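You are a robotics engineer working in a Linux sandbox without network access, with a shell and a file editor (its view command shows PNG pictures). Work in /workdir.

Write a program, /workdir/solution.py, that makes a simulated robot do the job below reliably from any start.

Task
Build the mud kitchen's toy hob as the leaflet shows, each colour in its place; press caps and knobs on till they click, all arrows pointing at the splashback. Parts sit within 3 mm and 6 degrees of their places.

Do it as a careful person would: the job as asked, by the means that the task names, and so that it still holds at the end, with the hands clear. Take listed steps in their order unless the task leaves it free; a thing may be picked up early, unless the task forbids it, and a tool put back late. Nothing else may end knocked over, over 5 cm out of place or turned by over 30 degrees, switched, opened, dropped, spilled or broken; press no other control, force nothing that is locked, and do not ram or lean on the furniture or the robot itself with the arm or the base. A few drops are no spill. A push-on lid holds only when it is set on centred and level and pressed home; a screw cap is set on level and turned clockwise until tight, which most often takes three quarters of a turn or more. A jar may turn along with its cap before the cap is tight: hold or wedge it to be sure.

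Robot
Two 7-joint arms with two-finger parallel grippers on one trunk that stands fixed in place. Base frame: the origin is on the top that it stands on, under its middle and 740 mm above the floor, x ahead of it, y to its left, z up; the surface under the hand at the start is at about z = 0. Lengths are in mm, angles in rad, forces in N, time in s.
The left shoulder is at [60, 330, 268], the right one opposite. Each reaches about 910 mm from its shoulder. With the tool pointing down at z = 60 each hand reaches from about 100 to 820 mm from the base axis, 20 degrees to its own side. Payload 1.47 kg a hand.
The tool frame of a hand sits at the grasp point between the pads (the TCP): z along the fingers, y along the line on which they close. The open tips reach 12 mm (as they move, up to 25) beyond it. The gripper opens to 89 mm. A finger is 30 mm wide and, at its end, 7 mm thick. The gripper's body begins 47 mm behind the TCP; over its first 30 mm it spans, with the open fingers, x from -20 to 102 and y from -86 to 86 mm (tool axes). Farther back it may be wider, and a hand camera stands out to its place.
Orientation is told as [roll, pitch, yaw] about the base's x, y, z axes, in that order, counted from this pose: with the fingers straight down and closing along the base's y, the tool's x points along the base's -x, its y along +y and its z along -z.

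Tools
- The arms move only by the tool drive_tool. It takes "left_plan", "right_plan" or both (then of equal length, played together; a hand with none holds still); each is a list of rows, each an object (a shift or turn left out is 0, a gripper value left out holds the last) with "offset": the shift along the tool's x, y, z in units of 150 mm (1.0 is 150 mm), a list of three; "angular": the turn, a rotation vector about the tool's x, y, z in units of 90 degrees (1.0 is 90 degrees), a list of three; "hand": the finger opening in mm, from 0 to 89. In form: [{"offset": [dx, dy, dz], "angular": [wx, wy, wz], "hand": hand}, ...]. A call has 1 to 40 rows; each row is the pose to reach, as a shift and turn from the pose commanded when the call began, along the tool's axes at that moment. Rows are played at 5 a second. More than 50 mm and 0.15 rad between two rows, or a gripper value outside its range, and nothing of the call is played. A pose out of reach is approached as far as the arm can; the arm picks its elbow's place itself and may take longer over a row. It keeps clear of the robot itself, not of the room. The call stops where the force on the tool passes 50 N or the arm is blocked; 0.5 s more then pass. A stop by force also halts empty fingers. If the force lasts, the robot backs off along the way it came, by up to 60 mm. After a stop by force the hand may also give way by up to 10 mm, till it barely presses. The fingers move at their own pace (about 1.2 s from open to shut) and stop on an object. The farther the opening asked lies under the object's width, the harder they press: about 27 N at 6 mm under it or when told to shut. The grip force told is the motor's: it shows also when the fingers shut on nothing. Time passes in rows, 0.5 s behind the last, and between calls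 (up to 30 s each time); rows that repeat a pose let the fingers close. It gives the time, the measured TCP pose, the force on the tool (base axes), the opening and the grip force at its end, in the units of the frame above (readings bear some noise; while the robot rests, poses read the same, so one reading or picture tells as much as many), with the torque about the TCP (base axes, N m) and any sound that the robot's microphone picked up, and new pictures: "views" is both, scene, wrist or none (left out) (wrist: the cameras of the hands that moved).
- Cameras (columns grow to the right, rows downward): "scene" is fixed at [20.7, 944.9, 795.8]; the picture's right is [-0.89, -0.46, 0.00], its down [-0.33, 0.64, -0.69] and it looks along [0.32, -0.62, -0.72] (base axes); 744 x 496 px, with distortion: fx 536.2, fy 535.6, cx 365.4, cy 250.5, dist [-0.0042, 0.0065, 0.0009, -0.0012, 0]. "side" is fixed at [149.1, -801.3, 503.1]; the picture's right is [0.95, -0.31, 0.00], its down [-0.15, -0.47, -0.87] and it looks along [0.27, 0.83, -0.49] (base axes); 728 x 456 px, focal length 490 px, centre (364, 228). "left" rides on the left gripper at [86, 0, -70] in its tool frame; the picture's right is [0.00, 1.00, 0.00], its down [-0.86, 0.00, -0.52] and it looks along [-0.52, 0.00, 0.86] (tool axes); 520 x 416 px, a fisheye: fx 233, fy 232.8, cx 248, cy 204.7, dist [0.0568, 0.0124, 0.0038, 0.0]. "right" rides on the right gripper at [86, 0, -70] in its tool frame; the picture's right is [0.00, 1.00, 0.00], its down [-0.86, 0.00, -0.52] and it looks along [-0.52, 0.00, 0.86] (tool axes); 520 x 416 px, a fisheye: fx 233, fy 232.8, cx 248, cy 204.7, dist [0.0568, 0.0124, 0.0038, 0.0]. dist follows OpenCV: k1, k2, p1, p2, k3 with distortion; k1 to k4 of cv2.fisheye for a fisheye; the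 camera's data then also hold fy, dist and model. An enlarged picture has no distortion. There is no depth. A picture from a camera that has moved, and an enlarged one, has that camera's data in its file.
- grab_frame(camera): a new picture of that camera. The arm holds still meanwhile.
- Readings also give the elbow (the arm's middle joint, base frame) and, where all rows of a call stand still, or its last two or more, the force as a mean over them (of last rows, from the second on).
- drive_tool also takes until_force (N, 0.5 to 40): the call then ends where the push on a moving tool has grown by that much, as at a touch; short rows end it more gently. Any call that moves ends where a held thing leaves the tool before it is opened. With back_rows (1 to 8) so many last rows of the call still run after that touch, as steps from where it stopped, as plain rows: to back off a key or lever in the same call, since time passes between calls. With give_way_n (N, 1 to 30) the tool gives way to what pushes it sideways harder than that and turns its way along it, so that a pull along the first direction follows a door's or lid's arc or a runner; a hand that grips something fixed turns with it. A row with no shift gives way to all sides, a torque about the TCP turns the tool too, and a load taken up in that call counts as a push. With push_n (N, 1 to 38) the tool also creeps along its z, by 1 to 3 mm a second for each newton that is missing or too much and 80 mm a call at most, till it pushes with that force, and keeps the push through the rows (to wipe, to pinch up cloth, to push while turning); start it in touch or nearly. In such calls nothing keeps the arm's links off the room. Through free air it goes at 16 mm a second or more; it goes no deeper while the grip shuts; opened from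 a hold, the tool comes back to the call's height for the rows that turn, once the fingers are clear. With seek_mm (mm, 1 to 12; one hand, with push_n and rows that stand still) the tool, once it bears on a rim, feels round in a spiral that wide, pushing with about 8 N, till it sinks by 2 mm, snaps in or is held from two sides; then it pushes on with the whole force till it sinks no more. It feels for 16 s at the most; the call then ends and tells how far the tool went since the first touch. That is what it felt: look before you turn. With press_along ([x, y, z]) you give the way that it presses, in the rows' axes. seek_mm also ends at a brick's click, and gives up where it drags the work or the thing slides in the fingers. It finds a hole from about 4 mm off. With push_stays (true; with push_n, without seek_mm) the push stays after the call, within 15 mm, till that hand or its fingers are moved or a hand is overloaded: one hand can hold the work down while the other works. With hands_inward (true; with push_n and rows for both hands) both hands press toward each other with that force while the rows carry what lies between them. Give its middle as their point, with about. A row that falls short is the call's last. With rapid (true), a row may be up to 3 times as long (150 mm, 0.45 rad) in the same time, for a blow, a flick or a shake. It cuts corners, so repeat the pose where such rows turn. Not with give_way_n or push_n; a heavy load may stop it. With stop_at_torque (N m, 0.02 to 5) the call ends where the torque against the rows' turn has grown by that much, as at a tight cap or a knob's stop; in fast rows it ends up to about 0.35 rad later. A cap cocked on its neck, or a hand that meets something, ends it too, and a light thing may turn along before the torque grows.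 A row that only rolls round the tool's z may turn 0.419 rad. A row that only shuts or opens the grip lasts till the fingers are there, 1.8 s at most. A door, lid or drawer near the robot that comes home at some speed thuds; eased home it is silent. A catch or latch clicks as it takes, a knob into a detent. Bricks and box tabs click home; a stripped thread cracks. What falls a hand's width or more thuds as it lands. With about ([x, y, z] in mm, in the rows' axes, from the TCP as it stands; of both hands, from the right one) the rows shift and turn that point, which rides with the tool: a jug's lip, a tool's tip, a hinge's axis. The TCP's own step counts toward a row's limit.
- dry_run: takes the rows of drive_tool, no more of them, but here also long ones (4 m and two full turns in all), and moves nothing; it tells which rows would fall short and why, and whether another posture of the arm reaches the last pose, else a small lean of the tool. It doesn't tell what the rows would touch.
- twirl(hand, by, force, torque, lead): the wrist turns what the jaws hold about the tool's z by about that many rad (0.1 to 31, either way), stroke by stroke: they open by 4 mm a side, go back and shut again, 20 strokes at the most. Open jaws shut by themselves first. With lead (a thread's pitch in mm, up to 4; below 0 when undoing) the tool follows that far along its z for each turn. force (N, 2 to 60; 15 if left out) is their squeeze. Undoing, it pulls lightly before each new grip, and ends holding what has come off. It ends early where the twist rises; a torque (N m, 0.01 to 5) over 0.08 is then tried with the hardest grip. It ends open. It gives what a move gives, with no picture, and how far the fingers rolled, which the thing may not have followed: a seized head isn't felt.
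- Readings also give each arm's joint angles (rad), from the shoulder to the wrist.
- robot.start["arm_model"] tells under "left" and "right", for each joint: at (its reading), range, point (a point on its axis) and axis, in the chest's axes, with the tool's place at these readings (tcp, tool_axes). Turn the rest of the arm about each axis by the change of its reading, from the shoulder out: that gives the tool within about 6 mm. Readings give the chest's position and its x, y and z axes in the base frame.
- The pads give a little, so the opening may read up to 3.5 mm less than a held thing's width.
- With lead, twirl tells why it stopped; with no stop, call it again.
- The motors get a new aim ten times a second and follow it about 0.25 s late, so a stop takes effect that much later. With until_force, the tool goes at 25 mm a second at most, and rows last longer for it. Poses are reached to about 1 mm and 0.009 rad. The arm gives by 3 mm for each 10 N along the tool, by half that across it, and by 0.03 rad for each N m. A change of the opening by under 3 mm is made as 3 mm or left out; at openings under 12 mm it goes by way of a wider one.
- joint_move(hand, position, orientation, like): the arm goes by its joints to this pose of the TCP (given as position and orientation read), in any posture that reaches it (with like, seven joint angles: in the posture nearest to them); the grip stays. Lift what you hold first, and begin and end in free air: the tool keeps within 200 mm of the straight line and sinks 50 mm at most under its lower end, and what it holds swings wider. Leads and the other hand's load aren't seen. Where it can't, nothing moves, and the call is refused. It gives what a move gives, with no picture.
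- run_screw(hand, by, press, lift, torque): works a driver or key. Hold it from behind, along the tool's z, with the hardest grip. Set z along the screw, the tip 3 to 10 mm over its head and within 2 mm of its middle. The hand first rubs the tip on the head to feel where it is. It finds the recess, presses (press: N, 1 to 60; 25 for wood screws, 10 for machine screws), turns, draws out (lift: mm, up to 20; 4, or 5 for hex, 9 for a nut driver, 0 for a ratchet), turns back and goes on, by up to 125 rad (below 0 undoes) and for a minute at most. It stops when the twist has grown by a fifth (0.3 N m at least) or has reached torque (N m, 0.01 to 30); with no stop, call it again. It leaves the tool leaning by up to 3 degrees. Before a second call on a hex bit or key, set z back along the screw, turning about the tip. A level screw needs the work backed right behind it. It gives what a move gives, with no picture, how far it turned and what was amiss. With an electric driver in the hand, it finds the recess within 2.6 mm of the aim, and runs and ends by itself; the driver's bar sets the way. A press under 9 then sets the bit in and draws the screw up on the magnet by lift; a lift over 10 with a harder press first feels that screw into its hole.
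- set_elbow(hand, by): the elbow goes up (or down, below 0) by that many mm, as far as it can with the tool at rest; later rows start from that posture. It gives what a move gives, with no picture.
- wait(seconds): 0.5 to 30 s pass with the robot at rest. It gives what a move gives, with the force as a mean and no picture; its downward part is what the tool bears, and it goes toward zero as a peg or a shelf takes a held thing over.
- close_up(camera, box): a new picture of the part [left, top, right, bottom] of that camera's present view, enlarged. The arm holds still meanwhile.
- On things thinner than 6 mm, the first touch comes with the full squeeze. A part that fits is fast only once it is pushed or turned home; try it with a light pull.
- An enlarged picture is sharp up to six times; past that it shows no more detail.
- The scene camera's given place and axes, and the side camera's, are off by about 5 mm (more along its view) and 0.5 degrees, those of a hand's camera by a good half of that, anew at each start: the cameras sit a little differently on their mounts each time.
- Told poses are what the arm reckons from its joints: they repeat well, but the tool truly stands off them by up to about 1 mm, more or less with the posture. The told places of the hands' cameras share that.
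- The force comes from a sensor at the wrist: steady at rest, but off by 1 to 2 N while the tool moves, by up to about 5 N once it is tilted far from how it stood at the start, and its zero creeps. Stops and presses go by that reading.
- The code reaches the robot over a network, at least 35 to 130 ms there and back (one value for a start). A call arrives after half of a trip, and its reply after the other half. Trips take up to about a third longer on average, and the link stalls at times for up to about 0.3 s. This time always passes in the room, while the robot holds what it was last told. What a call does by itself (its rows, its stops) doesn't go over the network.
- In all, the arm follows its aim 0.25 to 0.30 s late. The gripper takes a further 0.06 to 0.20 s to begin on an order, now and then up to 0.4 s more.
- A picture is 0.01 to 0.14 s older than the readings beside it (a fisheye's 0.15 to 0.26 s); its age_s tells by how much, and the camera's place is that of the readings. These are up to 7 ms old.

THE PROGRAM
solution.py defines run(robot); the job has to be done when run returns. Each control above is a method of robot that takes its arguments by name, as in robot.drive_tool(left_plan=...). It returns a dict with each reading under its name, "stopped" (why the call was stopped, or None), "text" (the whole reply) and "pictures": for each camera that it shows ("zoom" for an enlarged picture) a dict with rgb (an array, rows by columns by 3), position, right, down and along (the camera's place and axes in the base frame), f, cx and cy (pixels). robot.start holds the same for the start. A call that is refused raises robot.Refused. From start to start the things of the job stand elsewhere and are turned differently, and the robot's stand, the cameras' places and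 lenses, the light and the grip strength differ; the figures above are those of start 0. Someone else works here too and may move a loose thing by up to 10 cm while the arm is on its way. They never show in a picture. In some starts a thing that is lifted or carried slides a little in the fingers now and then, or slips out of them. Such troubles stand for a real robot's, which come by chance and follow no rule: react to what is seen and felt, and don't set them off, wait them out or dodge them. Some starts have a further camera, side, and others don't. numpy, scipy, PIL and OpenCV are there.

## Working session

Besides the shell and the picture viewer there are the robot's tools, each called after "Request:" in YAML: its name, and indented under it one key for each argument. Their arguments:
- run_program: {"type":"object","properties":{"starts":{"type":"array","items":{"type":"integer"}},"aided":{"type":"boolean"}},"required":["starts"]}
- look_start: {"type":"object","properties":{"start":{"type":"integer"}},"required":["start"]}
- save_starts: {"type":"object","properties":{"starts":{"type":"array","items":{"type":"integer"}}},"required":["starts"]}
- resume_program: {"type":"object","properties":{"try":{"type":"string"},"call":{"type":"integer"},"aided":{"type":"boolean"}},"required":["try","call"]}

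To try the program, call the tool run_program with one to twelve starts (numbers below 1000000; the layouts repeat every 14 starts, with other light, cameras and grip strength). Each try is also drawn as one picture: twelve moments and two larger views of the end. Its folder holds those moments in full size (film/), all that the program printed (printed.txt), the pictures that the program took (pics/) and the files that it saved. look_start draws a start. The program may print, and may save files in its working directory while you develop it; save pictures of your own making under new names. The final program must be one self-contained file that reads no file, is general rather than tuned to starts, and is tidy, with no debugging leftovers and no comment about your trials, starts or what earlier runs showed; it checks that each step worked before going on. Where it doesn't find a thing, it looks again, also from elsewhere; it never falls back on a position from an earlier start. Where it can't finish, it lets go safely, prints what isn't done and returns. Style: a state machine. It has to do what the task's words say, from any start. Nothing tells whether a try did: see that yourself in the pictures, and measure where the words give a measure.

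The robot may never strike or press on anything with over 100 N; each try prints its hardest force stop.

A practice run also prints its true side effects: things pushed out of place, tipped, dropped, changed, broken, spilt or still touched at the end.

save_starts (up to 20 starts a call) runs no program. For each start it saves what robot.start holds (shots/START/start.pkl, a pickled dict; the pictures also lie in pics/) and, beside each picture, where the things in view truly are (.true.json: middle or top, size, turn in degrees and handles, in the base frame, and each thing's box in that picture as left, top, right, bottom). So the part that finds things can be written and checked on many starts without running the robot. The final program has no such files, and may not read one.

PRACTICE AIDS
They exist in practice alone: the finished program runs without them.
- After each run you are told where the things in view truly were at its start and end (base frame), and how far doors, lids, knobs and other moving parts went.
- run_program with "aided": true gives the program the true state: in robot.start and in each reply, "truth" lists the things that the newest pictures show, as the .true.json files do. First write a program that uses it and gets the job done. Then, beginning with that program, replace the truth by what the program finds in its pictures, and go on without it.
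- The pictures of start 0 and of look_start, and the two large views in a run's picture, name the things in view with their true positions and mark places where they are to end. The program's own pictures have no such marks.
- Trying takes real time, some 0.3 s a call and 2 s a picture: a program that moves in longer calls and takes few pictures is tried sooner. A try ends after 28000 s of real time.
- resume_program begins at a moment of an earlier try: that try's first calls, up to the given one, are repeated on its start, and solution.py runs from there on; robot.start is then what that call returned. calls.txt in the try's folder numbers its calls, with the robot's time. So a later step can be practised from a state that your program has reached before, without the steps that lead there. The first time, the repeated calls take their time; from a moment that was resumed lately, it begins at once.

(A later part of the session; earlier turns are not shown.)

```bash
cd /workdir && cat dev/job.py
```

```text
from plan import *  # dev
# ---------------------------------------------------------------- the job

PARKED = np.radians((100, 90))          # azimuth and turn, toward the arm's own side
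TOURS = [(np.radians(azimuths), np.radians(turn)) for azimuths, turn in (
    ((100, 68, 35, 0, -32, -62), 90), ((84, 51, 17, -16, -47), -90), ((92, 60, 26, -8, -40), 0))]
ROUND_THE_BOARD = ((135, 0, 0, 190), (45, -70, 50, 150), (-45, 0, -70, 190), (-135, -70, -50, 150))
CLICK_TRAVEL = 2.0                      # how far above home a cap or knob rests before it is pressed
UNSEEN_SLIDE = 5.5                      # how far a part may have slid down in the fingers without it showing
PRESS_LIMIT = 43.0
PATIENCE = 10                           # setbacks on one step before the job is given up


class Job:
    """The state machine. Each state is a method that returns the next one."""

    def __init__(self, robot):
        self.arms = [Arm(robot, side) for side in ("left", "right")]
        self.bench = Bench([arm.shoulder for arm in self.arms])
        self.steps = list(LEAFLET_STEPS)
        self.step = self.steps[0]   # the step whose part is in hand: the first, unless a corner is being cleared
        self.doubts = []            # what may not be done on steps that are behind
        self.dropped = set()        # the kinds of which a part has fallen
        self.setbacks = self.misfits = self.presses = 0
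        self.arm = None             # the arm at work; the other one is parked
        self.part = self.plan = None
        self.ruled_out = []         # plans that failed for this part
        self.spots_tried = []       # to set it down and take it anew
        self.origin = None          # where the part was taken from
        self.spot = None            # where it is to be set down, if not in its place
        self.held = None            # its pose in the tool's frame, while the fingers have it
        self.side_view = None       # a picture of its place from short of it
        self.target = None          # its place, as seen from just above
        self.viewpoints = []        # tool poses from which it is checked there

    def run(self):
        state = self.start
        while state:
            log('==', state.__name__)  # dbg
            state = state()

    # ------------------------------------------------------------ helpers

    @property
    def kind(self):
        return self.step.kind

    @property
    def place(self):
        return self.bench.board.pose @ self.step.pose

    @property
    def goal(self):
        return self.place if self.spot is None else self.spot

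    def above_goal(self, grip):
        """The tool's pose with the part a little above where it first touches."""
        lead_in = self.kind.entry - self.kind.seat if self.spot is None else 15
        return raised(self.goal @ self.plan.spin @ grip, lead_in + 10)

    def setback(self, trouble, state, weight=1):
        print(f"{self.kind.name}: {trouble}")
        log('!!!!', trouble)  # dbg
        self.setbacks += weight
        return state if self.setbacks <= PATIENCE else self.give_up

    def use(self, arm, azimuth, turn):
        """Parks the other arm, and brings this one round if it was parked or its elbow has strayed."""
        if self.arm not in (None, arm):
            self.arm.swing(*self.arm.outward * PARKED)
        if self.arm is not arm or abs(arm.read("joint angles")[2]) > 0.6:
            arm.swing(azimuth, turn)
        self.arm = arm

    def holding(self):
        return -4.5 < self.arm.read("finger_gap") - self.plan.width < 2.5

    def clicked(self):
        return any("snap" in sound for sound in self.arm.sounds)

    def study(self):
        """Pictures of the part, with an enlargement where it is small."""
        return self.arm.study(self.part.corners) if self.part.extent < 50 else [self.arm.look()]

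    def sight_place(self, views):
        """The step's place as these views show the board, or None if the board isn't there."""
        bench = self.bench
        seen = Thing(BOARD, bench.board.pose)
        rating = refit(seen, views, bench.others(bench.board),
                       (10, 10, 1.5, 0.004, 0.004, 0.05), (20, 20, 1.5, 0.004, 0.004, 0.1))
        log('board', rating, pp(seen.pose))  # dbg
        if rating < BORNE_OUT:
            return None
        bench.board.pose = level(seen.pose, 0)
        place = seen.pose @ self.step.pose
        return level(place, place[2, 3])

    def let_go(self):
        """Opens the fingers a little, draws them off upward, and opens them for the camera to see."""
        self.part.pose, self.held = self.arm.pose @ self.held, None
        self.arm.set_gap(self.plan.opening)
        self.arm.move(raised(self.arm.aim, 25), 12)
        self.arm.rise(40, self.plan.viewing_gap)

    # ------------------------------------------------------------ looking

    def start(self):
        for arm in self.arms:
            arm.move(over(arm.aim, 300), gap=OPEN)
            arm.unwind(*arm.outward * PARKED)
        return self.survey

    def tour(self, arm, azimuths, turn):
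        self.use(arm, arm.outward * azimuths[0], arm.outward * turn)
        views = []
        for azimuth in azimuths:
            arm.swing(arm.outward * azimuth, arm.outward * turn)
            views.append(arm.look())
        return views

    def calibrate(self, arm):
        azimuth, radius = arm.polar(self.bench.board.place)
        self.use(arm, azimuth, arm.outward * np.pi / 2)
        views = []
        for turn, out, aside, z in ROUND_THE_BOARD:
            distance = np.clip(radius + out, 280, 620)
            arm.travel(arm.station(azimuth + aside / distance, distance, z, arm.outward * np.radians(turn)), z)
            views.append(arm.look())
        arm.mount = calibrate(self.bench.board, views)
        log('mount', arm.side, arm.mount is not None and pp(arm.mount), pp(self.bench.board.pose))  # dbg
        return arm.mount is not None

    def survey(self):
        """Looks the table over with both hands, and again from elsewhere while something is missing."""
        if self.arm:
            self.arm.move(backed(self.arm.aim, 40))
            self.arm.set_gap(OPEN)
        views = {arm: [] for arm in self.arms}
        for azimuths, turn in TOURS:
            for arm in sorted(self.arms, key=lambda arm: arm is not self.arm):
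                views[arm] += self.tour(arm, azimuths, turn)
            everything = sum(views.values(), [])
            if not self.bench.find_board(everything):
                continue
            for arm in self.arms[::-1]:
                if arm.mount is None and not self.calibrate(arm):
                    return self.setback("the board isn't where it was seen", self.survey)
                for view in views[arm]:
                    view.pose = view.told @ arm.mount
            if self.bench.find_parts(everything, self.steps):
                break
        pickle.dump([(t.kind.name, t.pose) for t in (self.bench.board, self.bench.leaflet, *self.bench.loose) if t], open('found%d.pkl' % len(self.steps), 'wb'))  # dbg
        return self.clear_corner

    # ------------------------------------------------------------ taking a part

    def grips(self, pose, part=None, for_good=False):
        return Grips(self.arms, Room(self.bench, part), self.kind, pose, for_good)

    def hemmed_in(self, part, coming):
        """Whether a loose part will be hard to take, and harder than now, once the coming one is on."""
        def cost(*extra):
            return Grips(self.arms, Room(self.bench, part, extra=extra), part.kind, part.pose, False).least_cost

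        return (part.kind is not coming.kind and np.linalg.norm(coming.skin - part.place, axis=1).min() < 130
                and (later := cost(coming)) > 2.5 and later > cost() + 0.5)

    def clear_corner(self):
        """Moves a part of a later step to a free spot if this step would hem it in."""
        self.step = self.steps[0]
        if self.bench.board is None:
            return self.setback("the board doesn't show", self.survey, weight=6)
        coming = Thing(self.kind, self.place)
        for part in self.bench.loose:
            if self.setbacks < 4 and len(self.spots_tried) < 3 and self.hemmed_in(part, coming):
                self.part, self.step = part, next(step for step in self.steps if step.kind is part.kind)
                log('#####', self.kind.name, pp(self.part.pose), 'cornered')  # dbg
                return self.choose_spot
        return self.choose_part

    def choose_part(self):
        """Shares out like parts among their places so that all are easy to bring there."""
        parts = [part for part in self.bench.loose if part.kind is self.kind]
        if not parts:
            return self.setback("not found", self.survey, weight=6)
        self.part, self.spot, self.ruled_out = parts[0], None, []
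        if len(parts) > 1:
            takes = [self.grips(part.pose, part) for part in parts]
            places = [self.bench.board.pose @ step.pose for step in self.steps if step.kind is self.kind]
            costs = [[take.cost_to(give) + apart(part.pose, place) / 1000 for take, part in zip(takes, parts)]
                     for place in places[:len(parts)] for give in [self.grips(place, for_good=True)]]
            self.part = parts[linear_sum_assignment(costs)[1][0]]
        log('#####', self.kind.name, pp(self.part.pose))  # dbg
        return self.inspect if self.kind in self.dropped or tilt_of(self.part.pose) > 0.1 else self.approach

    def inspect(self):
        """Looks at a part that may have fallen from three sides, to tell how it lies."""
        part, room, views = self.part, Room(self.bench), []
        arm = min(self.arms, key=lambda arm: abs(arm.polar(part.middle)[1] - STATION_RADIUS))
        azimuth, radius = arm.polar(part.middle)
        self.use(arm, azimuth, -1.9)
        for turn in (-1.9, 0, 1.9):
            tool = arm.station(azimuth, np.clip(radius, 260, 600), part.middle[2] + 110, turn)
            z = room.travel_height(arm, arm.aim, tool, [hand_body(OPEN)])
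            if z is not None and room.elbow_room(hand_body(OPEN), tool) > 5 and arm.travel(tool, z, OPEN):
                views.append(self.study()[-1])
        if views and not self.bench.make_out(part, views):
            return self.setback("not where it was seen", self.survey)
        return self.choose_spot if tilt_of(part.pose) > FALLEN else self.approach

    def lifted(self, tool):
        """The tool's pose with the part free of the table or its holder, or straight off a peg or slot."""
        foot = self.part.place[2]
        return backed(tool, 20) if foot < 15 else raised(tool, max(self.kind.entry + 10 - foot, 20))

    def carrying_height(self, start, end, held):
        bodies = [hand_body(self.plan.width), Body(self.kind.solids, held)]
        return Room(self.bench, self.part).travel_height(self.plan.arm, start, end, bodies, stay_up=True)

    def way_in(self):
        """The height at which the empty hand gets to the part, if the whole plan can be played."""
        plan = self.plan
        arm, take, give = plan.arm, self.part.pose @ plan.grip, self.above_goal(plan.grip)
        hover, lifted = backed(take, HOVER), self.lifted(take)
        carrying = self.carrying_height(lifted, give, inverse(plan.grip))
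        if carrying is None:
            return None
        self.use(arm, arm.polar(hover[:3, 3])[0], arm.turn_at(hover))
        empty = Room(self.bench).travel_height(arm, arm.aim, hover, [hand_body(plan.viewing_gap)])
        if empty is not None and arm.reaches(
                [*arm.route(arm.aim, hover, empty), take],
                [lifted, *arm.route(lifted, over(give, carrying), carrying), self.goal @ plan.spin @ plan.grip]):
            return empty
        return None

    def approach(self):
        part = self.part
        if tilt_of(part.pose) > FALLEN:
            options = [] if self.spot is None else tumbles(self.arms, Room(self.bench, part), part, self.spot)
        else:
            options = self.grips(part.pose, part).plans_to(self.grips(self.goal, part, self.spot is None))
        for _ in range(40):
            options = [plan for plan in options if not any(map(plan.resembles, self.ruled_out))]
            if not options:
                break
            change_of_arms = 1.5 if self.ruled_out else 0.4
            self.plan = min(options, key=lambda plan: plan.cost + change_of_arms * (plan.arm is not self.arm))
            z = self.way_in()
            if z is not None:
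                take = self.part.pose @ self.plan.grip
                log('plan', self.arm.side, 'lean', np.degrees(lean_of(take)), 'turns', np.degrees(self.arm.turn_at(take)), np.degrees(self.arm.turn_at(self.goal @ self.plan.spin @ self.plan.grip)), self.plan.cost, len(self.ruled_out))  # dbg
                if self.arm.travel(backed(take, HOVER), z, self.plan.viewing_gap):
                    return self.sight_part
                self.ruled_out.append(self.plan)
                return self.setback("the hand didn't get there", self.survey)
            self.ruled_out.append(self.plan)
        return self.choose_spot

    def choose_spot(self):
        """Finds a free spot where a part that no one grip brings to its place can be set down and taken anew."""
        part = self.part
        spots = [spot for spot in self.bench.free_spots(part) if all(apart(spot, tried) > 50 for tried in self.spots_tried)]
        spots = spots[:150:7] if len(spots) > 40 else spots
        if tilt_of(part.pose) > FALLEN:
            room = Room(self.bench, part)
            costs = [min((plan.cost for plan in tumbles(self.arms, room, part, spot)), default=NO_WAY) for spot in spots]
        else:
            take, give = self.grips(part.pose, part), self.grips(self.place, part, for_good=True)
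            costs = [take.cost_to(between) + between.cost_to(give)
                     for between in (self.grips(spot, part) for spot in spots)]
        if min(costs, default=NO_WAY) >= NO_WAY or len(self.spots_tried) >= 4:
            self.spots_tried = []
            return self.setback("no way to bring it to its place", self.survey, weight=4)
        self.spot, self.ruled_out = spots[np.argmin(costs)], []
        self.spots_tried.append(self.spot)
        log('spot', min(costs), pp(self.spot))  # dbg
        return self.approach

    def sight_part(self):
        part, before = self.part, self.part.pose
        views = self.study()
        if self.kind is KNOB and tilt_of(before) < 0.1:
            read_arrow(part, views[1:])
        sigmas = np.array([ON_TABLE] * 2 if part.place[2] == self.kind.rest else [AS_SEEN, ANYHOW])
        sigmas[:, 5] *= not self.kind.is_round
        rating = refit(part, views, self.bench.others(part), *sigmas)
        log('look', rating, pp(part.pose), pp(inverse(before) @ part.pose))  # dbg
        if rating < BORNE_OUT:
            return self.setback("not where it was seen", self.survey)
        self.bench.note(part)
        change = inverse(before) @ part.pose
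        if np.linalg.norm(change[:3, 3]) > 5 or np.linalg.norm(rotvec_of(change)) > 0.15:
            return self.setback("it lies otherwise than it was seen", self.approach)
        return self.grasp

    def grasp(self):
        arm, part, plan = self.arm, self.part, self.plan
        take = part.pose @ plan.grip
        arm.move(backed(take, 45), 8, plan.opening)
        arm.move(take, 5, until_force=8)
        if np.linalg.norm(arm.pose[:3, 3] - take[:3, 3]) < 3:
            arm.set_gap(max(plan.width - 10, 0))
            if self.holding():
                self.held, self.origin = inverse(arm.pose) @ part.pose, part.pose
                self.bench.loose.remove(part)
                return self.lift
            arm.set_gap(np.clip(arm.read("finger_gap") + 2 * FINGER_ROOM, plan.opening, OPEN))
        arm.move(backed(take, HOVER), 12)
        self.ruled_out.append(self.plan)
        return self.setback("the fingers didn't get round it", self.approach)

    # ------------------------------------------------------------ putting it on

    def carry_over(self, tool):
        """Carries the part, clear of all that is on the table, till the tool is over a pose."""
        z = self.carrying_height(self.arm.aim, tool, self.held) or STATION_HEIGHT
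        return self.arm.travel(over(tool, z), z)

    def look_past_part(self):
        view = self.arm.look()
        view.hand.append(Body(self.kind.solids, self.arm.pose @ self.held))
        return view

    def mishap(self, trouble):
        """What follows a move with the part that ended early."""
        if not self.holding():
            return self.lose_part
        self.arm.rise(30)
        return self.setback(trouble, self.find_board)

    def lift(self):
        squeeze = self.arm.read("finger_force")
        if not self.arm.move(self.lifted(self.arm.aim), 5):
            return self.mishap("it doesn't come up")
        if self.holding() and self.arm.read("finger_force") < squeeze / 2:
            return self.setback("the grip has gone slack", self.set_down)
        return self.bring if self.spot is None else self.carry_to_spot

    def bring(self):
        """Stops short of the place, where the part doesn't hide it, and looks at the board."""
        inward = self.bench.board.place - self.place[:3, 3]
        short = flat(*45 * unit(inward[:2])) @ self.above_goal(inverse(self.held))
        if not (self.carry_over(short) and self.holding()):
            return self.mishap("something is in the way")
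        self.side_view = self.look_past_part()
        if self.sight_place([self.side_view]) is None:
            return self.setback("the board isn't where it was seen", self.find_board)
        above = self.above_goal(inverse(self.held))
        if not (self.carry_over(above) and self.arm.move(above, 5, until_force=8) and self.holding()):
            return self.mishap("something is in the way")
        return self.line_up

    def lose_part(self):
        self.held = None
        self.dropped.add(self.kind)
        return self.setback("it slipped out of the fingers", self.survey)

    def find_board(self):
        """Looks for the board from higher up, with the part still in the fingers."""
        arm = self.arm
        azimuth, radius = arm.polar(arm.aim[:3, 3])
        views = []
        for turn in SIGNS:
            arm.travel(arm.station(azimuth, np.clip(radius, 300, 550), 230, np.clip(arm.turn_at(arm.aim), -1.5, 1.5) + 0.8 * turn), 230)
            views.append(self.look_past_part())
        if not self.holding():
            return self.lose_part
        return self.bring if self.bench.find_board(views) else self.setback("the board doesn't show", self.put_back)

    def line_up(self):
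        """Sees how the part lies in the fingers and where its place is, in the same pictures."""
        arm, part = self.arm, self.part
        part.pose = arm.pose @ self.held
        views = arm.study(np.vstack([part.corners, self.place[:3, 3]])) if part.extent < 50 else [arm.look()]
        axes = flat(*part.place, heading_of(arm.pose))
        before = part.pose  # dbg
        rating = refit(part, views, self.bench.others(), (3, 1, 1.5, 0.005, 0.03, 0.005),
                       (10, 1, 8, 0.01, 0.3, 0.01), axes)
        log('in hand', rating, pp(inverse(axes) @ part.pose @ inverse(before) @ axes))  # dbg
        if rating < BORNE_OUT:
            return self.setback("it doesn't show in the fingers", self.put_back)
        self.held = inverse(arm.pose) @ part.pose
        for view in views:
            view.hand.append(part)
        self.target = self.sight_place([self.side_view, *views])
        if self.target is None:
            return self.setback("the board isn't where it was seen", self.find_board)
        if apart(self.target, part.pose) > 6 or tilt_of(part.pose) > 0.05:
            return self.setback("it isn't level over its place", self.bring)
        return self.seat

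    def seat(self):
        """Lowers the part by touch, and feels round for the hole where it lands on a rim."""
        arm, kind = self.arm, self.kind
        nudge = flat(0, 0, 0, (0, 0.008, -0.008)[self.misfits % 3])
        home = self.target @ nudge @ self.plan.spin @ inverse(self.held)
        fingertips = Body(gripper_solids(self.plan.width), home).bottom
        rest = home[2, 3] + max(CLICK_TRAVEL * kind.clicks, self.target[2, 3] - fingertips)

        def lower(force):
            arm.move(raised(arm.aim, rest - 5 - arm.aim[2, 3]), 2, until_force=force)
            log('touch', pp(inverse(self.target @ self.plan.spin) @ arm.pose @ self.held))  # dbg
            return arm.pose[2, 3] - rest

        arm.sounds.clear()
        arm.move(raised(home, kind.entry - kind.seat + 3), 5)
        proud = lower(5)
        if proud > 2.5:
            arm.rise(1.5)
            proud = lower(8)
        if proud > UNSEEN_SLIDE and self.holding():
            arm.seek()
            proud = lower(5)
        if not self.holding():
            return self.lose_part
        if proud < UNSEEN_SLIDE + 1:
            return self.release
        self.misfits += 1
        arm.move(raised(arm.aim, kind.entry - kind.seat), 5)
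        return self.setback("it doesn't go down", self.bring if self.misfits % 3 else self.put_back)

    def release(self):
        self.let_go()
        above = self.arm.aim
        sides = (flat(*way * above[:3, 1]) @ above for way in (-50, 50))
        self.viewpoints = [above, min(sides, key=lambda tool: apart(tool, self.bench.board.pose))]
        return self.check

    def check(self):
        """Looks from two places whether the part sits as it should."""
        part, kind, views = self.part, self.kind, []
        for tool in self.viewpoints:
            self.arm.move(tool, gap=self.plan.viewing_gap)
            views += self.study()
        spin = 0.1 * (not kind.is_round)
        part.pose = raised(self.target @ self.plan.spin, CLICK_TRAVEL / 2 * kind.clicks)
        rating = refit(part, views, self.bench.others(), (2, 2, 3, 0.02, 0.02, spin), (10, 10, 10, 0.2, 0.2, 3 * spin),
                       reaches=CLOSE_IN[1:])
        for view in views:
            view.hand.append(part)
        place = self.sight_place(views)
        if place is None or rating < BORNE_OUT:
            return self.setback("it doesn't show in its place", self.survey)
        off = inverse(place) @ part.pose
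        log('check', rating, pp(off))  # dbg
        askew = 0 if kind.is_round else min(abs(wrap(yaw_of(off) - spin)) for spin in kind.spins)
        proud = off[2, 3] - CLICK_TRAVEL * (kind.clicks and not self.clicked())
        if apart(place, part.pose) > 3 or abs(proud) > 3.5 or max(askew, tilt_of(off)) > np.radians(4):
            if self.presses or kind.clicks and self.clicked():
                self.doubts.append(f"a {kind.name} may not sit true")
                return self.next_step
            self.bench.loose.append(part)
            self.ruled_out = []
            return self.setback("it doesn't sit true", self.approach)
        if kind.clicks and not self.clicked():
            if self.presses < 2:
                return self.press
            self.doubts.append(f"a {kind.name} wasn't heard to click")
        return self.next_step

    def press(self):
        """Presses on the part with the shut fingers, harder and harder, till it clicks."""
        arm, looking = self.arm, self.viewpoints[0]
        top = carry(self.part.pose, (0, 0, self.kind.height))
        tool = min((fingertips_on(top, heading_of(looking), lean) for lean in LEANS),
                   key=lambda tool: abs(lean_of(tool)) + (arm.strain(tool) > 0.9))
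        self.presses += 1
        arm.move(looking, gap=0)
        arm.set_gap(0)
        arm.move(raised(tool, 8), 12)
        resting = np.array(arm.read("contact_force"))
        arm.move(raised(tool, -6), 2, until_force=4)
        touch = arm.aim
        for _ in range(16):
            force = arm.read("contact_force") - resting
            if self.clicked() or force[2] > PRESS_LIMIT:
                break
            arm.bear(frame((*0.15 * force[:2], -np.clip((PRESS_LIMIT - force[2]) / 3, 1, 4))) @ arm.aim)
        log('pressed', self.clicked(), force, arm.pose[2, 3] - touch[2, 3])  # dbg
        arm.bear(raised(touch, 10))
        arm.move(looking)
        arm.set_gap(self.plan.viewing_gap)
        return self.check

    def next_step(self):
        self.bench.done.append(self.steps.pop(0))
        self.setbacks = self.misfits = self.presses = 0
        self.spots_tried = []
        return self.clear_corner if self.steps else self.finish

    # ------------------------------------------------------------ putting it down

    def put_back(self):
        self.spot = self.origin @ inverse(self.plan.spin)
        return self.carry_to_spot

    def carry_to_spot(self):
        self.carry_over(self.above_goal(inverse(self.held)))
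        return self.set_down if self.holding() else self.lose_part

    def set_down(self):
        arm, part = self.arm, self.part
        part.pose = arm.pose @ self.held
        arm.move(raised(arm.aim, -part.bottom - 6), 3, until_force=5)
        if not self.holding():
            return self.lose_part
        self.let_go()
        self.bench.loose.append(part)
        self.spot, self.ruled_out = None, []
        if self.setbacks > PATIENCE:
            return self.finish
        if self.step is not self.steps[0]:
            return self.clear_corner
        if tilt_of(self.origin) > FALLEN:
            part.pose = raised(part.pose, -part.bottom)
            return self.inspect
        return self.approach

    def give_up(self):
        return self.finish if self.held is None else self.put_back

    def finish(self):
        if self.arm:
            self.arm.swing(*self.arm.outward * PARKED)
        missing = Counter(step.kind.name for step in self.steps)
        left = self.doubts + [f"{count} x {name} not on" for name, count in missing.items()]
        print("Not done: " + "; ".join(left) + "." if left else "The hob is built.")
        return None


def run(robot):
    Job(robot).run()
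```

```bash
cd /workdir && cat dev/find.py dev/plan.py
```

```text
from model import *  # dev
# ---------------------------------------------------------------- finding things

ON_TABLE = (20, 20, 0, 0, 0, 0.3)       # how freely a thing that lies flat may shift and turn in a fit
ANYHOW = (20, 20, 10, 0.3, 0.3, 0.3)    # and one that may lie on something
AS_SEEN = (3, 3, 1, 0.02, 0.02, 0.1)    # and such a one once it has been seen from close by
BORNE_OUT = 0.5                         # the share of its contour that shows a thing to be there


class Chart:
    """Views laid over each other as a map of level planes."""

    def __init__(self, views, low, high, cell):
        self.views, self.cell = views, cell
        self.xs, self.ys = (np.arange(a, b, cell) for a, b in zip(low, high))
        self.layers = {}

    def layer(self, z):
        """For each view the cells that it covers, how well it sees them, and their tones."""
        pieces = []
        for view in self.views:
            rows, columns = (np.nonzero(np.abs(axis - at) < 1.1 * view.eye[2])[0]
                             for axis, at in zip((self.xs, self.ys), view.eye))
            if len(rows) and len(columns):
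                cells = np.meshgrid(self.xs[rows], self.ys[columns], [z], indexing="ij")
                points = np.concatenate(cells, -1)
                pixels = view.project(points)
                free, table = view.backdrop
                steepness = np.maximum(unit(view.eye - points)[..., 2] - 0.65, 0)
                pieces.append((np.s_[rows[0]:rows[-1] + 1, columns[0]:columns[-1] + 1],
                               sample(free, (pixels - 1.5) / 4, cv2.BORDER_CONSTANT) * steepness ** 2,
                               tone(sample(view.rgb, pixels), table)))
        return pieces

    def paint(self, paint, z):
        if z not in self.layers:
            self.layers[z] = self.layer(z)
        total = np.zeros((len(self.xs), len(self.ys)), np.float32)
        weights = np.full_like(total, 1e-3)
        for window, weight, tones in self.layers[z]:
            total[window] += weight * likeness(paint, *tones)
            weights[window] += weight
        return total / weights

    def stencil(self, body, border):
        """Positive on the body as seen from above, negative in a border round it."""
        half = int((body.extent + border) / self.cell) + 2
        inside = np.zeros((2 * half + 1,) * 2, np.uint8)
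        for solid in body.solids:
            corners = (carry(body.pose, solid.points)[:, 1::-1] / self.cell + half) * 16
            cv2.fillConvexPoly(inside, cv2.convexHull(corners.astype(np.int32)), 1, shift=4)
        around = (cv2.distanceTransform(1 - inside, cv2.DIST_L2, 3) <= border / self.cell) & (inside == 0)
        return (inside / inside.sum() - around / around.sum()).astype(np.float32)

    def matches(self, solids, z, yaws, count, border):
        """The count places (x, y, yaw) where the plane at z looks most like the solids, with scores."""
        paint = self.paint(solids[0].paint, z)
        best, best_yaw = np.full(paint.shape, -1, np.float32), np.zeros(paint.shape)
        for yaw in yaws:
            stencil = self.stencil(Body(solids, flat(0, 0, 0, yaw)), border)
            score = cv2.filter2D(paint, -1, stencil, borderType=cv2.BORDER_CONSTANT)
            best_yaw[score > best] = yaw
            best = np.maximum(best, score)
        found, apart = [], min(Body(solids, None).extent + 10, 70)
        for _ in range(count):
            row, column = np.unravel_index(best.argmax(), best.shape)
            found.append((best[row, column], self.xs[row], self.ys[column], best_yaw[row, column]))
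            cv2.circle(best, (int(column), int(row)), int(apart / self.cell), -1, -1)
        return found


def best_views(views, place, count):
    """The views that show a place from nearest and most steeply."""
    def merit(view):
        pixel = view.project(place[None, None])
        shown = sample(view.backdrop[0], (pixel - 1.5) / 4, cv2.BORDER_CONSTANT)[0, 0]
        return (shown + 0.1) * unit(view.eye - place)[2] ** 2 / np.linalg.norm(view.eye - place)
    return sorted(views, key=merit, reverse=True)[:count]


def read_arrow(knob, views):
    """Turns a knob's pose to where its white arrow points."""
    arrow = knob.solids[-1]
    chart = Chart(views, knob.place[:2] - 24, knob.place[:2] + 24, 0.5)
    (_, x, y, yaw), = chart.matches([arrow], knob.place[2] + arrow.middle[2],
                                    np.arange(0, 2 * np.pi, 0.1), 1, border=3.0)
    if np.linalg.norm(knob.place[:2] - (x, y)) < 8:
        knob.pose = flat(x, y, knob.place[2], yaw)


def size_up(thing, views, others, sigmas):
    """Fits a roughly placed thing to the views that show it best, and rates it."""
    views = best_views(views, thing.place, 3)
    if thing.kind is KNOB:
        read_arrow(thing, views)
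    return fit(thing, views, others, sigmas, (20, 10, 5, 3, 2) if thing.extent > 50 else (6, 4, 3, 2))


def candidates(chart, kind, others, ground=0.0, sigmas=ON_TABLE, count=None):
    """Things of a kind where the chart suggests them, each with its rating and the chart's score."""
    extent = Body(kind.solids, None).extent
    solids = [solid for solid in kind.solids if not solid.sunk
              and solid.points[:, 2].min() <= kind.waist <= solid.points[:, 2].max() + 3]
    yaws = np.arange(0, np.pi, 10 / extent) if extent > 50 else [0.0]
    known = [other for other in others if other.solids[0].paint == solids[0].paint and other.extent < 50]
    matches = chart.matches(solids, ground + kind.waist, yaws, 3 * kind.count + len(known), max(8, extent / 6))
    matches = [(score, x, y, yaw) for score, x, y, yaw in matches
               if score > 0.15 and all(apart(flat(x, y), other.pose) > 20 for other in known)]
    things = [(score, Thing(kind, flat(x, y, ground + kind.rest, yaw + turn)))
              for score, x, y, yaw in matches[:count or 3 * kind.count] for turn in kind.doubts]
    return [(size_up(thing, chart.views, others, sigmas), score, thing) for score, thing in things]


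def fallen(chart, kind, others, ground, sigmas, count):
    """Candidates in every way that the kind can lie, on or against something of that height."""
    return [(rating, score, Thing(kind, thing.pose @ pose)) for lie, pose in kind.lies
            for rating, score, thing in candidates(chart, lie, others, ground, sigmas, count)]


def choose(rated, wanted, taken=()):
    """The best-rated things that don't lie in each other, as many of each kind as are wanted."""
    def clash(thing, other):
        twins = thing.kind is other.kind
        return ((twins or abs(thing.place[2] - other.place[2]) < 5)
                and apart(thing.pose, other.pose) < (60 if twins and thing.extent > 50 else 25))

    chosen = []
    for rating, _, thing in sorted(rated, key=lambda entry: -entry[0] - 0.3 * entry[1]):
        needed = sum(other.kind is thing.kind for other in chosen) < wanted.count(thing.kind)
        if rating > BORNE_OUT and needed and not any(clash(thing, other) for other in (*chosen, *taken)):
            chosen.append(thing)
            thing.q = rating  # dbg
    return chosen


def calibrate(board, views):
    """How the views' camera sits on its mount, from the board seen from several sides, or None."""
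    sigmas = np.array([4, 4, 4, 0.008, 0.008, 0.008, 20, 20, 0.1])
    change, start = np.zeros(9), board.pose

    def unpack(by):
        return frame(by[:3], by[3:6]), start @ flat(by[6], by[7], 0, by[8])

    def misses(by):
        mount, pose = unpack(by)
        return np.concatenate([edges.misses(pose, edges.view.told @ mount) for edges in found])

    for reach in (12, 6, 3, 1.5, 1, 1):
        mount, board.pose = unpack(change)
        for view in views:
            view.pose = view.told @ mount
        found = [Edges(view, board, [], reach) for view in views]
        if not all(len(edges.local) for edges in found):
            return None
        change = robust_solve(misses, change, sigmas, np.concatenate([edges.weights for edges in found]),
                              max(reach / 2, 0.6))
    log('calibration', [round(edges.agree(board.pose).mean(), 2) for edges in found])  # dbg
    return mount if min(edges.agree(board.pose).mean() for edges in found) > 0.4 else None


class Bench:
    """What is known of the things on the table."""

    def __init__(self, shoulders):
        self.trunk = Body(trunk_solids(shoulders), np.eye(4))
        self.board = self.leaflet = self.holder = None
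        self.loose, self.done = [], []

    def mounted(self):
        return [Thing(step.kind, self.board.pose @ step.pose) for step in self.done]

    def others(self, *but):
        known = (self.board, self.leaflet, self.holder, self.trunk, *self.loose, *self.mounted())
        return [body for body in known if body not in (None, *but)]

    def find_board(self, views):
        """Looks for the board, with all that is on it by now."""
        built = [solid.moved(step.pose) for step in self.done for solid in step.kind.solids]
        hob = replace(BOARD, solids=BOARD.solids + built)
        rated = candidates(Chart(views, (50, -700), (800, 700), 4), hob, [])
        rating, _, best = max(rated, key=lambda entry: entry[0], default=(0, 0, None))
        log('find board', sorted([round(r[0], 2) for r in rated])[-4:], best and pp(best.pose))  # dbg
        if rating > 0.35:
            self.board = Thing(BOARD, best.pose)
        return rating > 0.35

    def find_parts(self, views, steps):
        """Looks for the leaflet and the parts of the steps, and tells whether all of them show."""
        y, wanted = self.board.place[1], [step.kind for step in steps]
        chart = Chart(views, (-110, y - 620), (800, y + 620), 2)
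        self.leaflet = next(iter(choose(candidates(chart, LEAFLET, [self.board]), [LEAFLET])), self.leaflet)
        mounted = self.mounted()
        fixed = [self.board, self.trunk, *mounted]
        rated = [entry for kind in dict.fromkeys(wanted) for entry in candidates(chart, kind, fixed)]
        self.loose = choose(rated, wanted, mounted)
        kind = wanted[0]
        if sum(part.kind is kind for part in self.loose) < wanted.count(kind):
            for ground in (0, 14, BOARD_TOP, 50, 70):
                rated += fallen(chart, kind, fixed + self.loose, ground, ANYHOW, 3)
            self.loose = choose(rated, wanted, mounted)
        for part in self.loose:
            self.note(part)
            log(part.kind.name, pp(part.pose), part.q)  # dbg
        return self.leaflet is not None and len(self.loose) == len(wanted)

    def make_out(self, part, views):
        """Tells from close views which way a part lies, rather flat on the table than not, and whether it shows."""
        others, reach = self.others(part), part.extent + 40
        chart = Chart(views, part.middle[:2] - reach, part.middle[:2] + reach, 1 + (reach > 100))
        ground, trials = max(part.bottom, 0), []
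        for sigmas, z, handicap in ((ON_TABLE, 0, 0), (ANYHOW, ground, 0.15)):
            for *_, thing in fallen(chart, part.kind, others, z, sigmas, 1):
                rating = fit(thing, views, others, sigmas, CLOSE_IN[1:], flat(*thing.middle))
                trials.append((rating - handicap - (thing.bottom < -2.5), thing))
        log('make out', sorted({(round(r, 2), int(np.degrees(tilt_of(t.pose))), round(t.bottom)) for r, t in trials})[::-1][:12])  # dbg
        rating, best = max(trials, key=lambda trial: trial[0], default=(0, part))
        part.pose = best.pose
        return rating > BORNE_OUT - 0.15

    def note(self, part):
        """The holder is where the splashback stands in it."""
        if part.kind is SPLASHBACK and part.place[2] == SPLASHBACK.rest:
            self.holder = Body(holder_solids(), level(part.pose, 0))

    def free_spots(self, part):
        """Poses in which a part could be set down on the table, the nearest to the board first."""
        taken = cKDTree(np.concatenate([body.skin[:, :2] for body in self.others(part)]))
        footprint = Body(part.solids, np.eye(4)).skin
        spots = [flat(x, self.board.place[1] + y, 0, yaw) for x in range(200, 560, 30) for y in range(-450, 451, 30)
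                 for yaw in ((0,) if part.kind.is_round else ANY_WAY[::9])]
        return sorted((spot for spot in spots if taken.query(carry(spot, footprint)[:, :2])[0].min() > 30),
                      key=lambda spot: apart(spot, self.board.pose))
from arm import *  # dev
# ---------------------------------------------------------------- planning

LEANS = np.radians([0, 12, -12, 24, -24])
FAR_LEANS = np.radians([36, -36, -48])      # only to fetch a part out of a corner
TUMBLE_LEANS = np.radians([-66, -55, -45, -35, -20, 24, 35, 42])
FALLEN = 1.0            # the tilt from which a part has to be righted before it is taken to its place
FINGER_ROOM = 6.0       # each finger stands this far off a part before and after the grip
NO_WAY = 100.0          # the cost of a move for which there is no plan
HOVER = 75.0            # how far above its grip the hand looks at a part


def grip_on(hold, turn, lean):
    """The tool's pose in a part's frame, with the fingers' lowest corner as deep as it may go."""
    low, high = hold.faces
    corner = min(15, 0.4 * (high - low) / max(abs(np.tan(lean)), 1e-3))
    way = np.sign(lean)
    tip = tip_length(hold.width - 1)
    return flat(0, 0, 0, turn) @ tool_pose((way * corner, 0, low), 0, lean) @ flat(-15 * way, 0, -tip)


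def pinch(point, heading, lean, width, ground):
    """The tool's pose with a point between the pads' ends, as near their middle as the ground allows."""
    below = point[2] - ground - 2.5 - 6 * np.cos(lean)
    inset = np.clip(below / abs(np.sin(lean)), 3, 15)
    tool = tool_pose(point, heading, lean) @ flat((inset - 15) * np.sign(lean), 0, 6 - tip_length(width - 1))
    return raised(tool, max(inset * abs(np.sin(lean)) - below, 0))


def fingertips_on(point, heading, lean):
    """The tool's pose with the end of the shut fingers on a point."""
    return tool_pose(point, heading, lean) @ flat(-15 * np.sign(lean), 0, -tip_length(0))


def hand_body(gap):
    return Body(gripper_solids(gap) + wrist_solids(), np.eye(4))


class Room:
    """What the hand has to keep clear of: low things to pass over and tall ones to pass by."""

    def __init__(self, bench, *but, extra=()):
        bodies = [*bench.others(*but), *extra]
        tall = (bench.leaflet, bench.trunk)
        self.low = np.concatenate([body.skin for body in bodies if body not in tall])
        self.points = np.concatenate([body.skin for body in bodies])

    @staticmethod
    def clearance(bodies, tool, points):
        """bodies are given in the tool's frame."""
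        near = points[np.linalg.norm(points[:, :2] - tool[:2, 3], axis=1) < 200]
        return min(solid.distance(local) for body in bodies
                   for local in [carry(inverse(tool @ body.pose), near)] for solid in body.solids)

    def elbow_room(self, hand, tool):
        """How far the hand keeps from all that stands higher than its lowest corner."""
        floor = carry(tool, hand.corners)[:, 2].min() - 1
        return self.clearance([hand], tool, self.points[self.points[:, 2] > floor]) if floor > 0 else 0.0

    def easiest(self, arm, hand, tools):
        """Of a dict of tool poses, the best (cost, key) in each sector of the wrist's turn."""
        best = {}
        for key, tool in tools.items():
            strain = max(arm.strain(tool), arm.strain(backed(tool, HOVER)))
            space = self.elbow_room(hand, tool) if strain < 1 else 0
            if space > 0.5:
                turn = arm.turn_at(tool)
                cost = (strain ** 2 + 0.1 * abs(turn) + 6 / (min(space, 20) + 1)
                        + 2.5 * abs(lean_of(tool)) + 10 * abs(tool[2, 1]))
                best[round(turn)] = min((cost, key), best.get(round(turn), (np.inf, 0)))
        return list(best.values())

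    def passes(self, bodies, route):
        """Whether the bodies keep clear on a route. Near its ends they may be as close to things as they are there."""
        corners = np.concatenate([body.corners for body in bodies])
        spaces = [self.clearance(bodies, tool, self.points[self.points[:, 2] > carry(tool, corners)[:, 2].min() - 1])
                  for tool in route]
        return all(space > min(4, *(spaces[end] - 0.5 + np.linalg.norm((tool - route[end])[:3, 3]) / 20
                                    for end in (0, -1))) for space, tool in zip(spaces, route))

    def travel_height(self, arm, start, end, bodies, stay_up=False):
        """The lowest height at which the bodies get across untouched, to end or to stay over it, or None."""
        corners = np.concatenate([body.corners for body in bodies])
        offsets = np.concatenate([corners @ pose[:3, :3].T for pose in (start, end)])
        offsets = offsets[offsets[:, 2] < 45]
        track = np.array([pose[:2, 3] for pose in arm.route(start, end, 0)])
        near = cKDTree(track).query(self.low[:, :2])[0] < np.linalg.norm(offsets[:, :2], axis=1).max() + 30
        lowest = self.low[near, 2].max(initial=0) + 15 - offsets[:, 2].min()
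        for z in np.arange(lowest, 300, 40):
            if self.passes(bodies, [start, *arm.route(start, over(end, z) if stay_up else end, z)]):
                return z
        return None


@dataclass
class Plan:
    arm: Arm
    width: float            # of the part between the pads
    grip: np.ndarray        # the tool in the frame of the part as it lies
    spin: np.ndarray        # how the part is to be turned from its goal's pose
    cost: float

    @property
    def opening(self):
        return self.width + 2 * FINGER_ROOM

    @property
    def viewing_gap(self):
        """An opening at which the camera sees the part between the fingers."""
        return max(self.opening, 60.0)

    def resembles(self, other):
        ends = ((self.grip, other.grip), (self.spin @ self.grip, other.spin @ other.grip))
        return self.arm is other.arm and self.width == other.width and all(
            abs(lean_of(mine) - lean_of(its)) < 0.1 and abs(wrap(heading_of(mine) - heading_of(its))) < 0.4
            for mine, its in ends)


class Grips:
    """All the ways in which the arms could hold a part at one pose."""

    def __init__(self, arms, room, kind, pose, for_good):
        self.ways = []
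        for hold in kind.holds:
            hand = hand_body(hold.width + 2 * FINGER_ROOM)
            for lean, turn in product((*LEANS, *FAR_LEANS), hold.turns):
                grip = grip_on(hold, turn, lean)
                tools = {spin: pose @ flat(0, 0, 0, spin) @ grip for spin in kind.spins
                         if hold.steady and lean in LEANS or not for_good}
                self.ways += [(arm, hold, grip, room.easiest(arm, hand, tools)) for arm in arms]

    @property
    def least_cost(self):
        return min((cost for *_, spins in self.ways for cost, _ in spins), default=NO_WAY)

    def plans_to(self, goal):
        return [Plan(arm, hold.width, flat(0, 0, 0, before) @ grip, flat(0, 0, 0, after - before), first + second)
                for (arm, hold, grip, takes), (*_, gives) in zip(self.ways, goal.ways)
                for (first, before), (second, after) in product(takes, gives)]

    def cost_to(self, goal):
        return min((plan.cost for plan in self.plans_to(goal)), default=NO_WAY)


def tumbles(arms, room, part, spot):
    """Plans that turn a fallen part about the line between the pads and set it down on a spot.

    It then drops onto its foot or, if it lay upside down, comes to lie on its side.
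    """
    plans, upside_down = [], tilt_of(part.pose) > 2.5
    for hold, first, second in product(part.kind.holds, TUMBLE_LEANS, TUMBLE_LEANS):
        hand, point = hand_body(hold.width + 2 * FINGER_ROOM), carry(part.pose, (0, 0, np.mean(hold.faces)))
        takes, misses = {}, {}
        for turn in np.add.outer(hold.turns, part.kind.spins).flat:
            x, y, z = (part.pose @ flat(0, 0, 0, turn))[:3, 1]
            take = pinch(point, np.arctan2(-x, y), first, hold.width, part.bottom)
            misses[turn] = abs(tilt_of(tool_pose((0, 0, 0), 0, second) @ inverse(take) @ part.pose) - upside_down * np.pi / 2)
            if abs(z) < 0.1 and misses[turn] < (0.1 if upside_down else 0.6):
                takes[turn] = take
        for arm in arms:
            for cost, turn in room.easiest(arm, hand, takes):
                grip, tool = inverse(part.pose) @ takes[turn], tool_pose(spot[:3, 3], 0, second)
                bottom = min(Body(hand.solids, tool).bottom - 2, Body(part.solids, tool @ inverse(grip)).bottom)
                gives = {heading: raised(tool_pose(spot[:3, 3], heading, second), -bottom) for heading in ANY_WAY[::3]}
                plans += [Plan(arm, hold.width, grip, inverse(spot) @ gives[heading] @ inverse(grip),
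                               cost + more + 5 * misses[turn]) for more, heading in room.easiest(arm, hand, gives)]
    return plans
```

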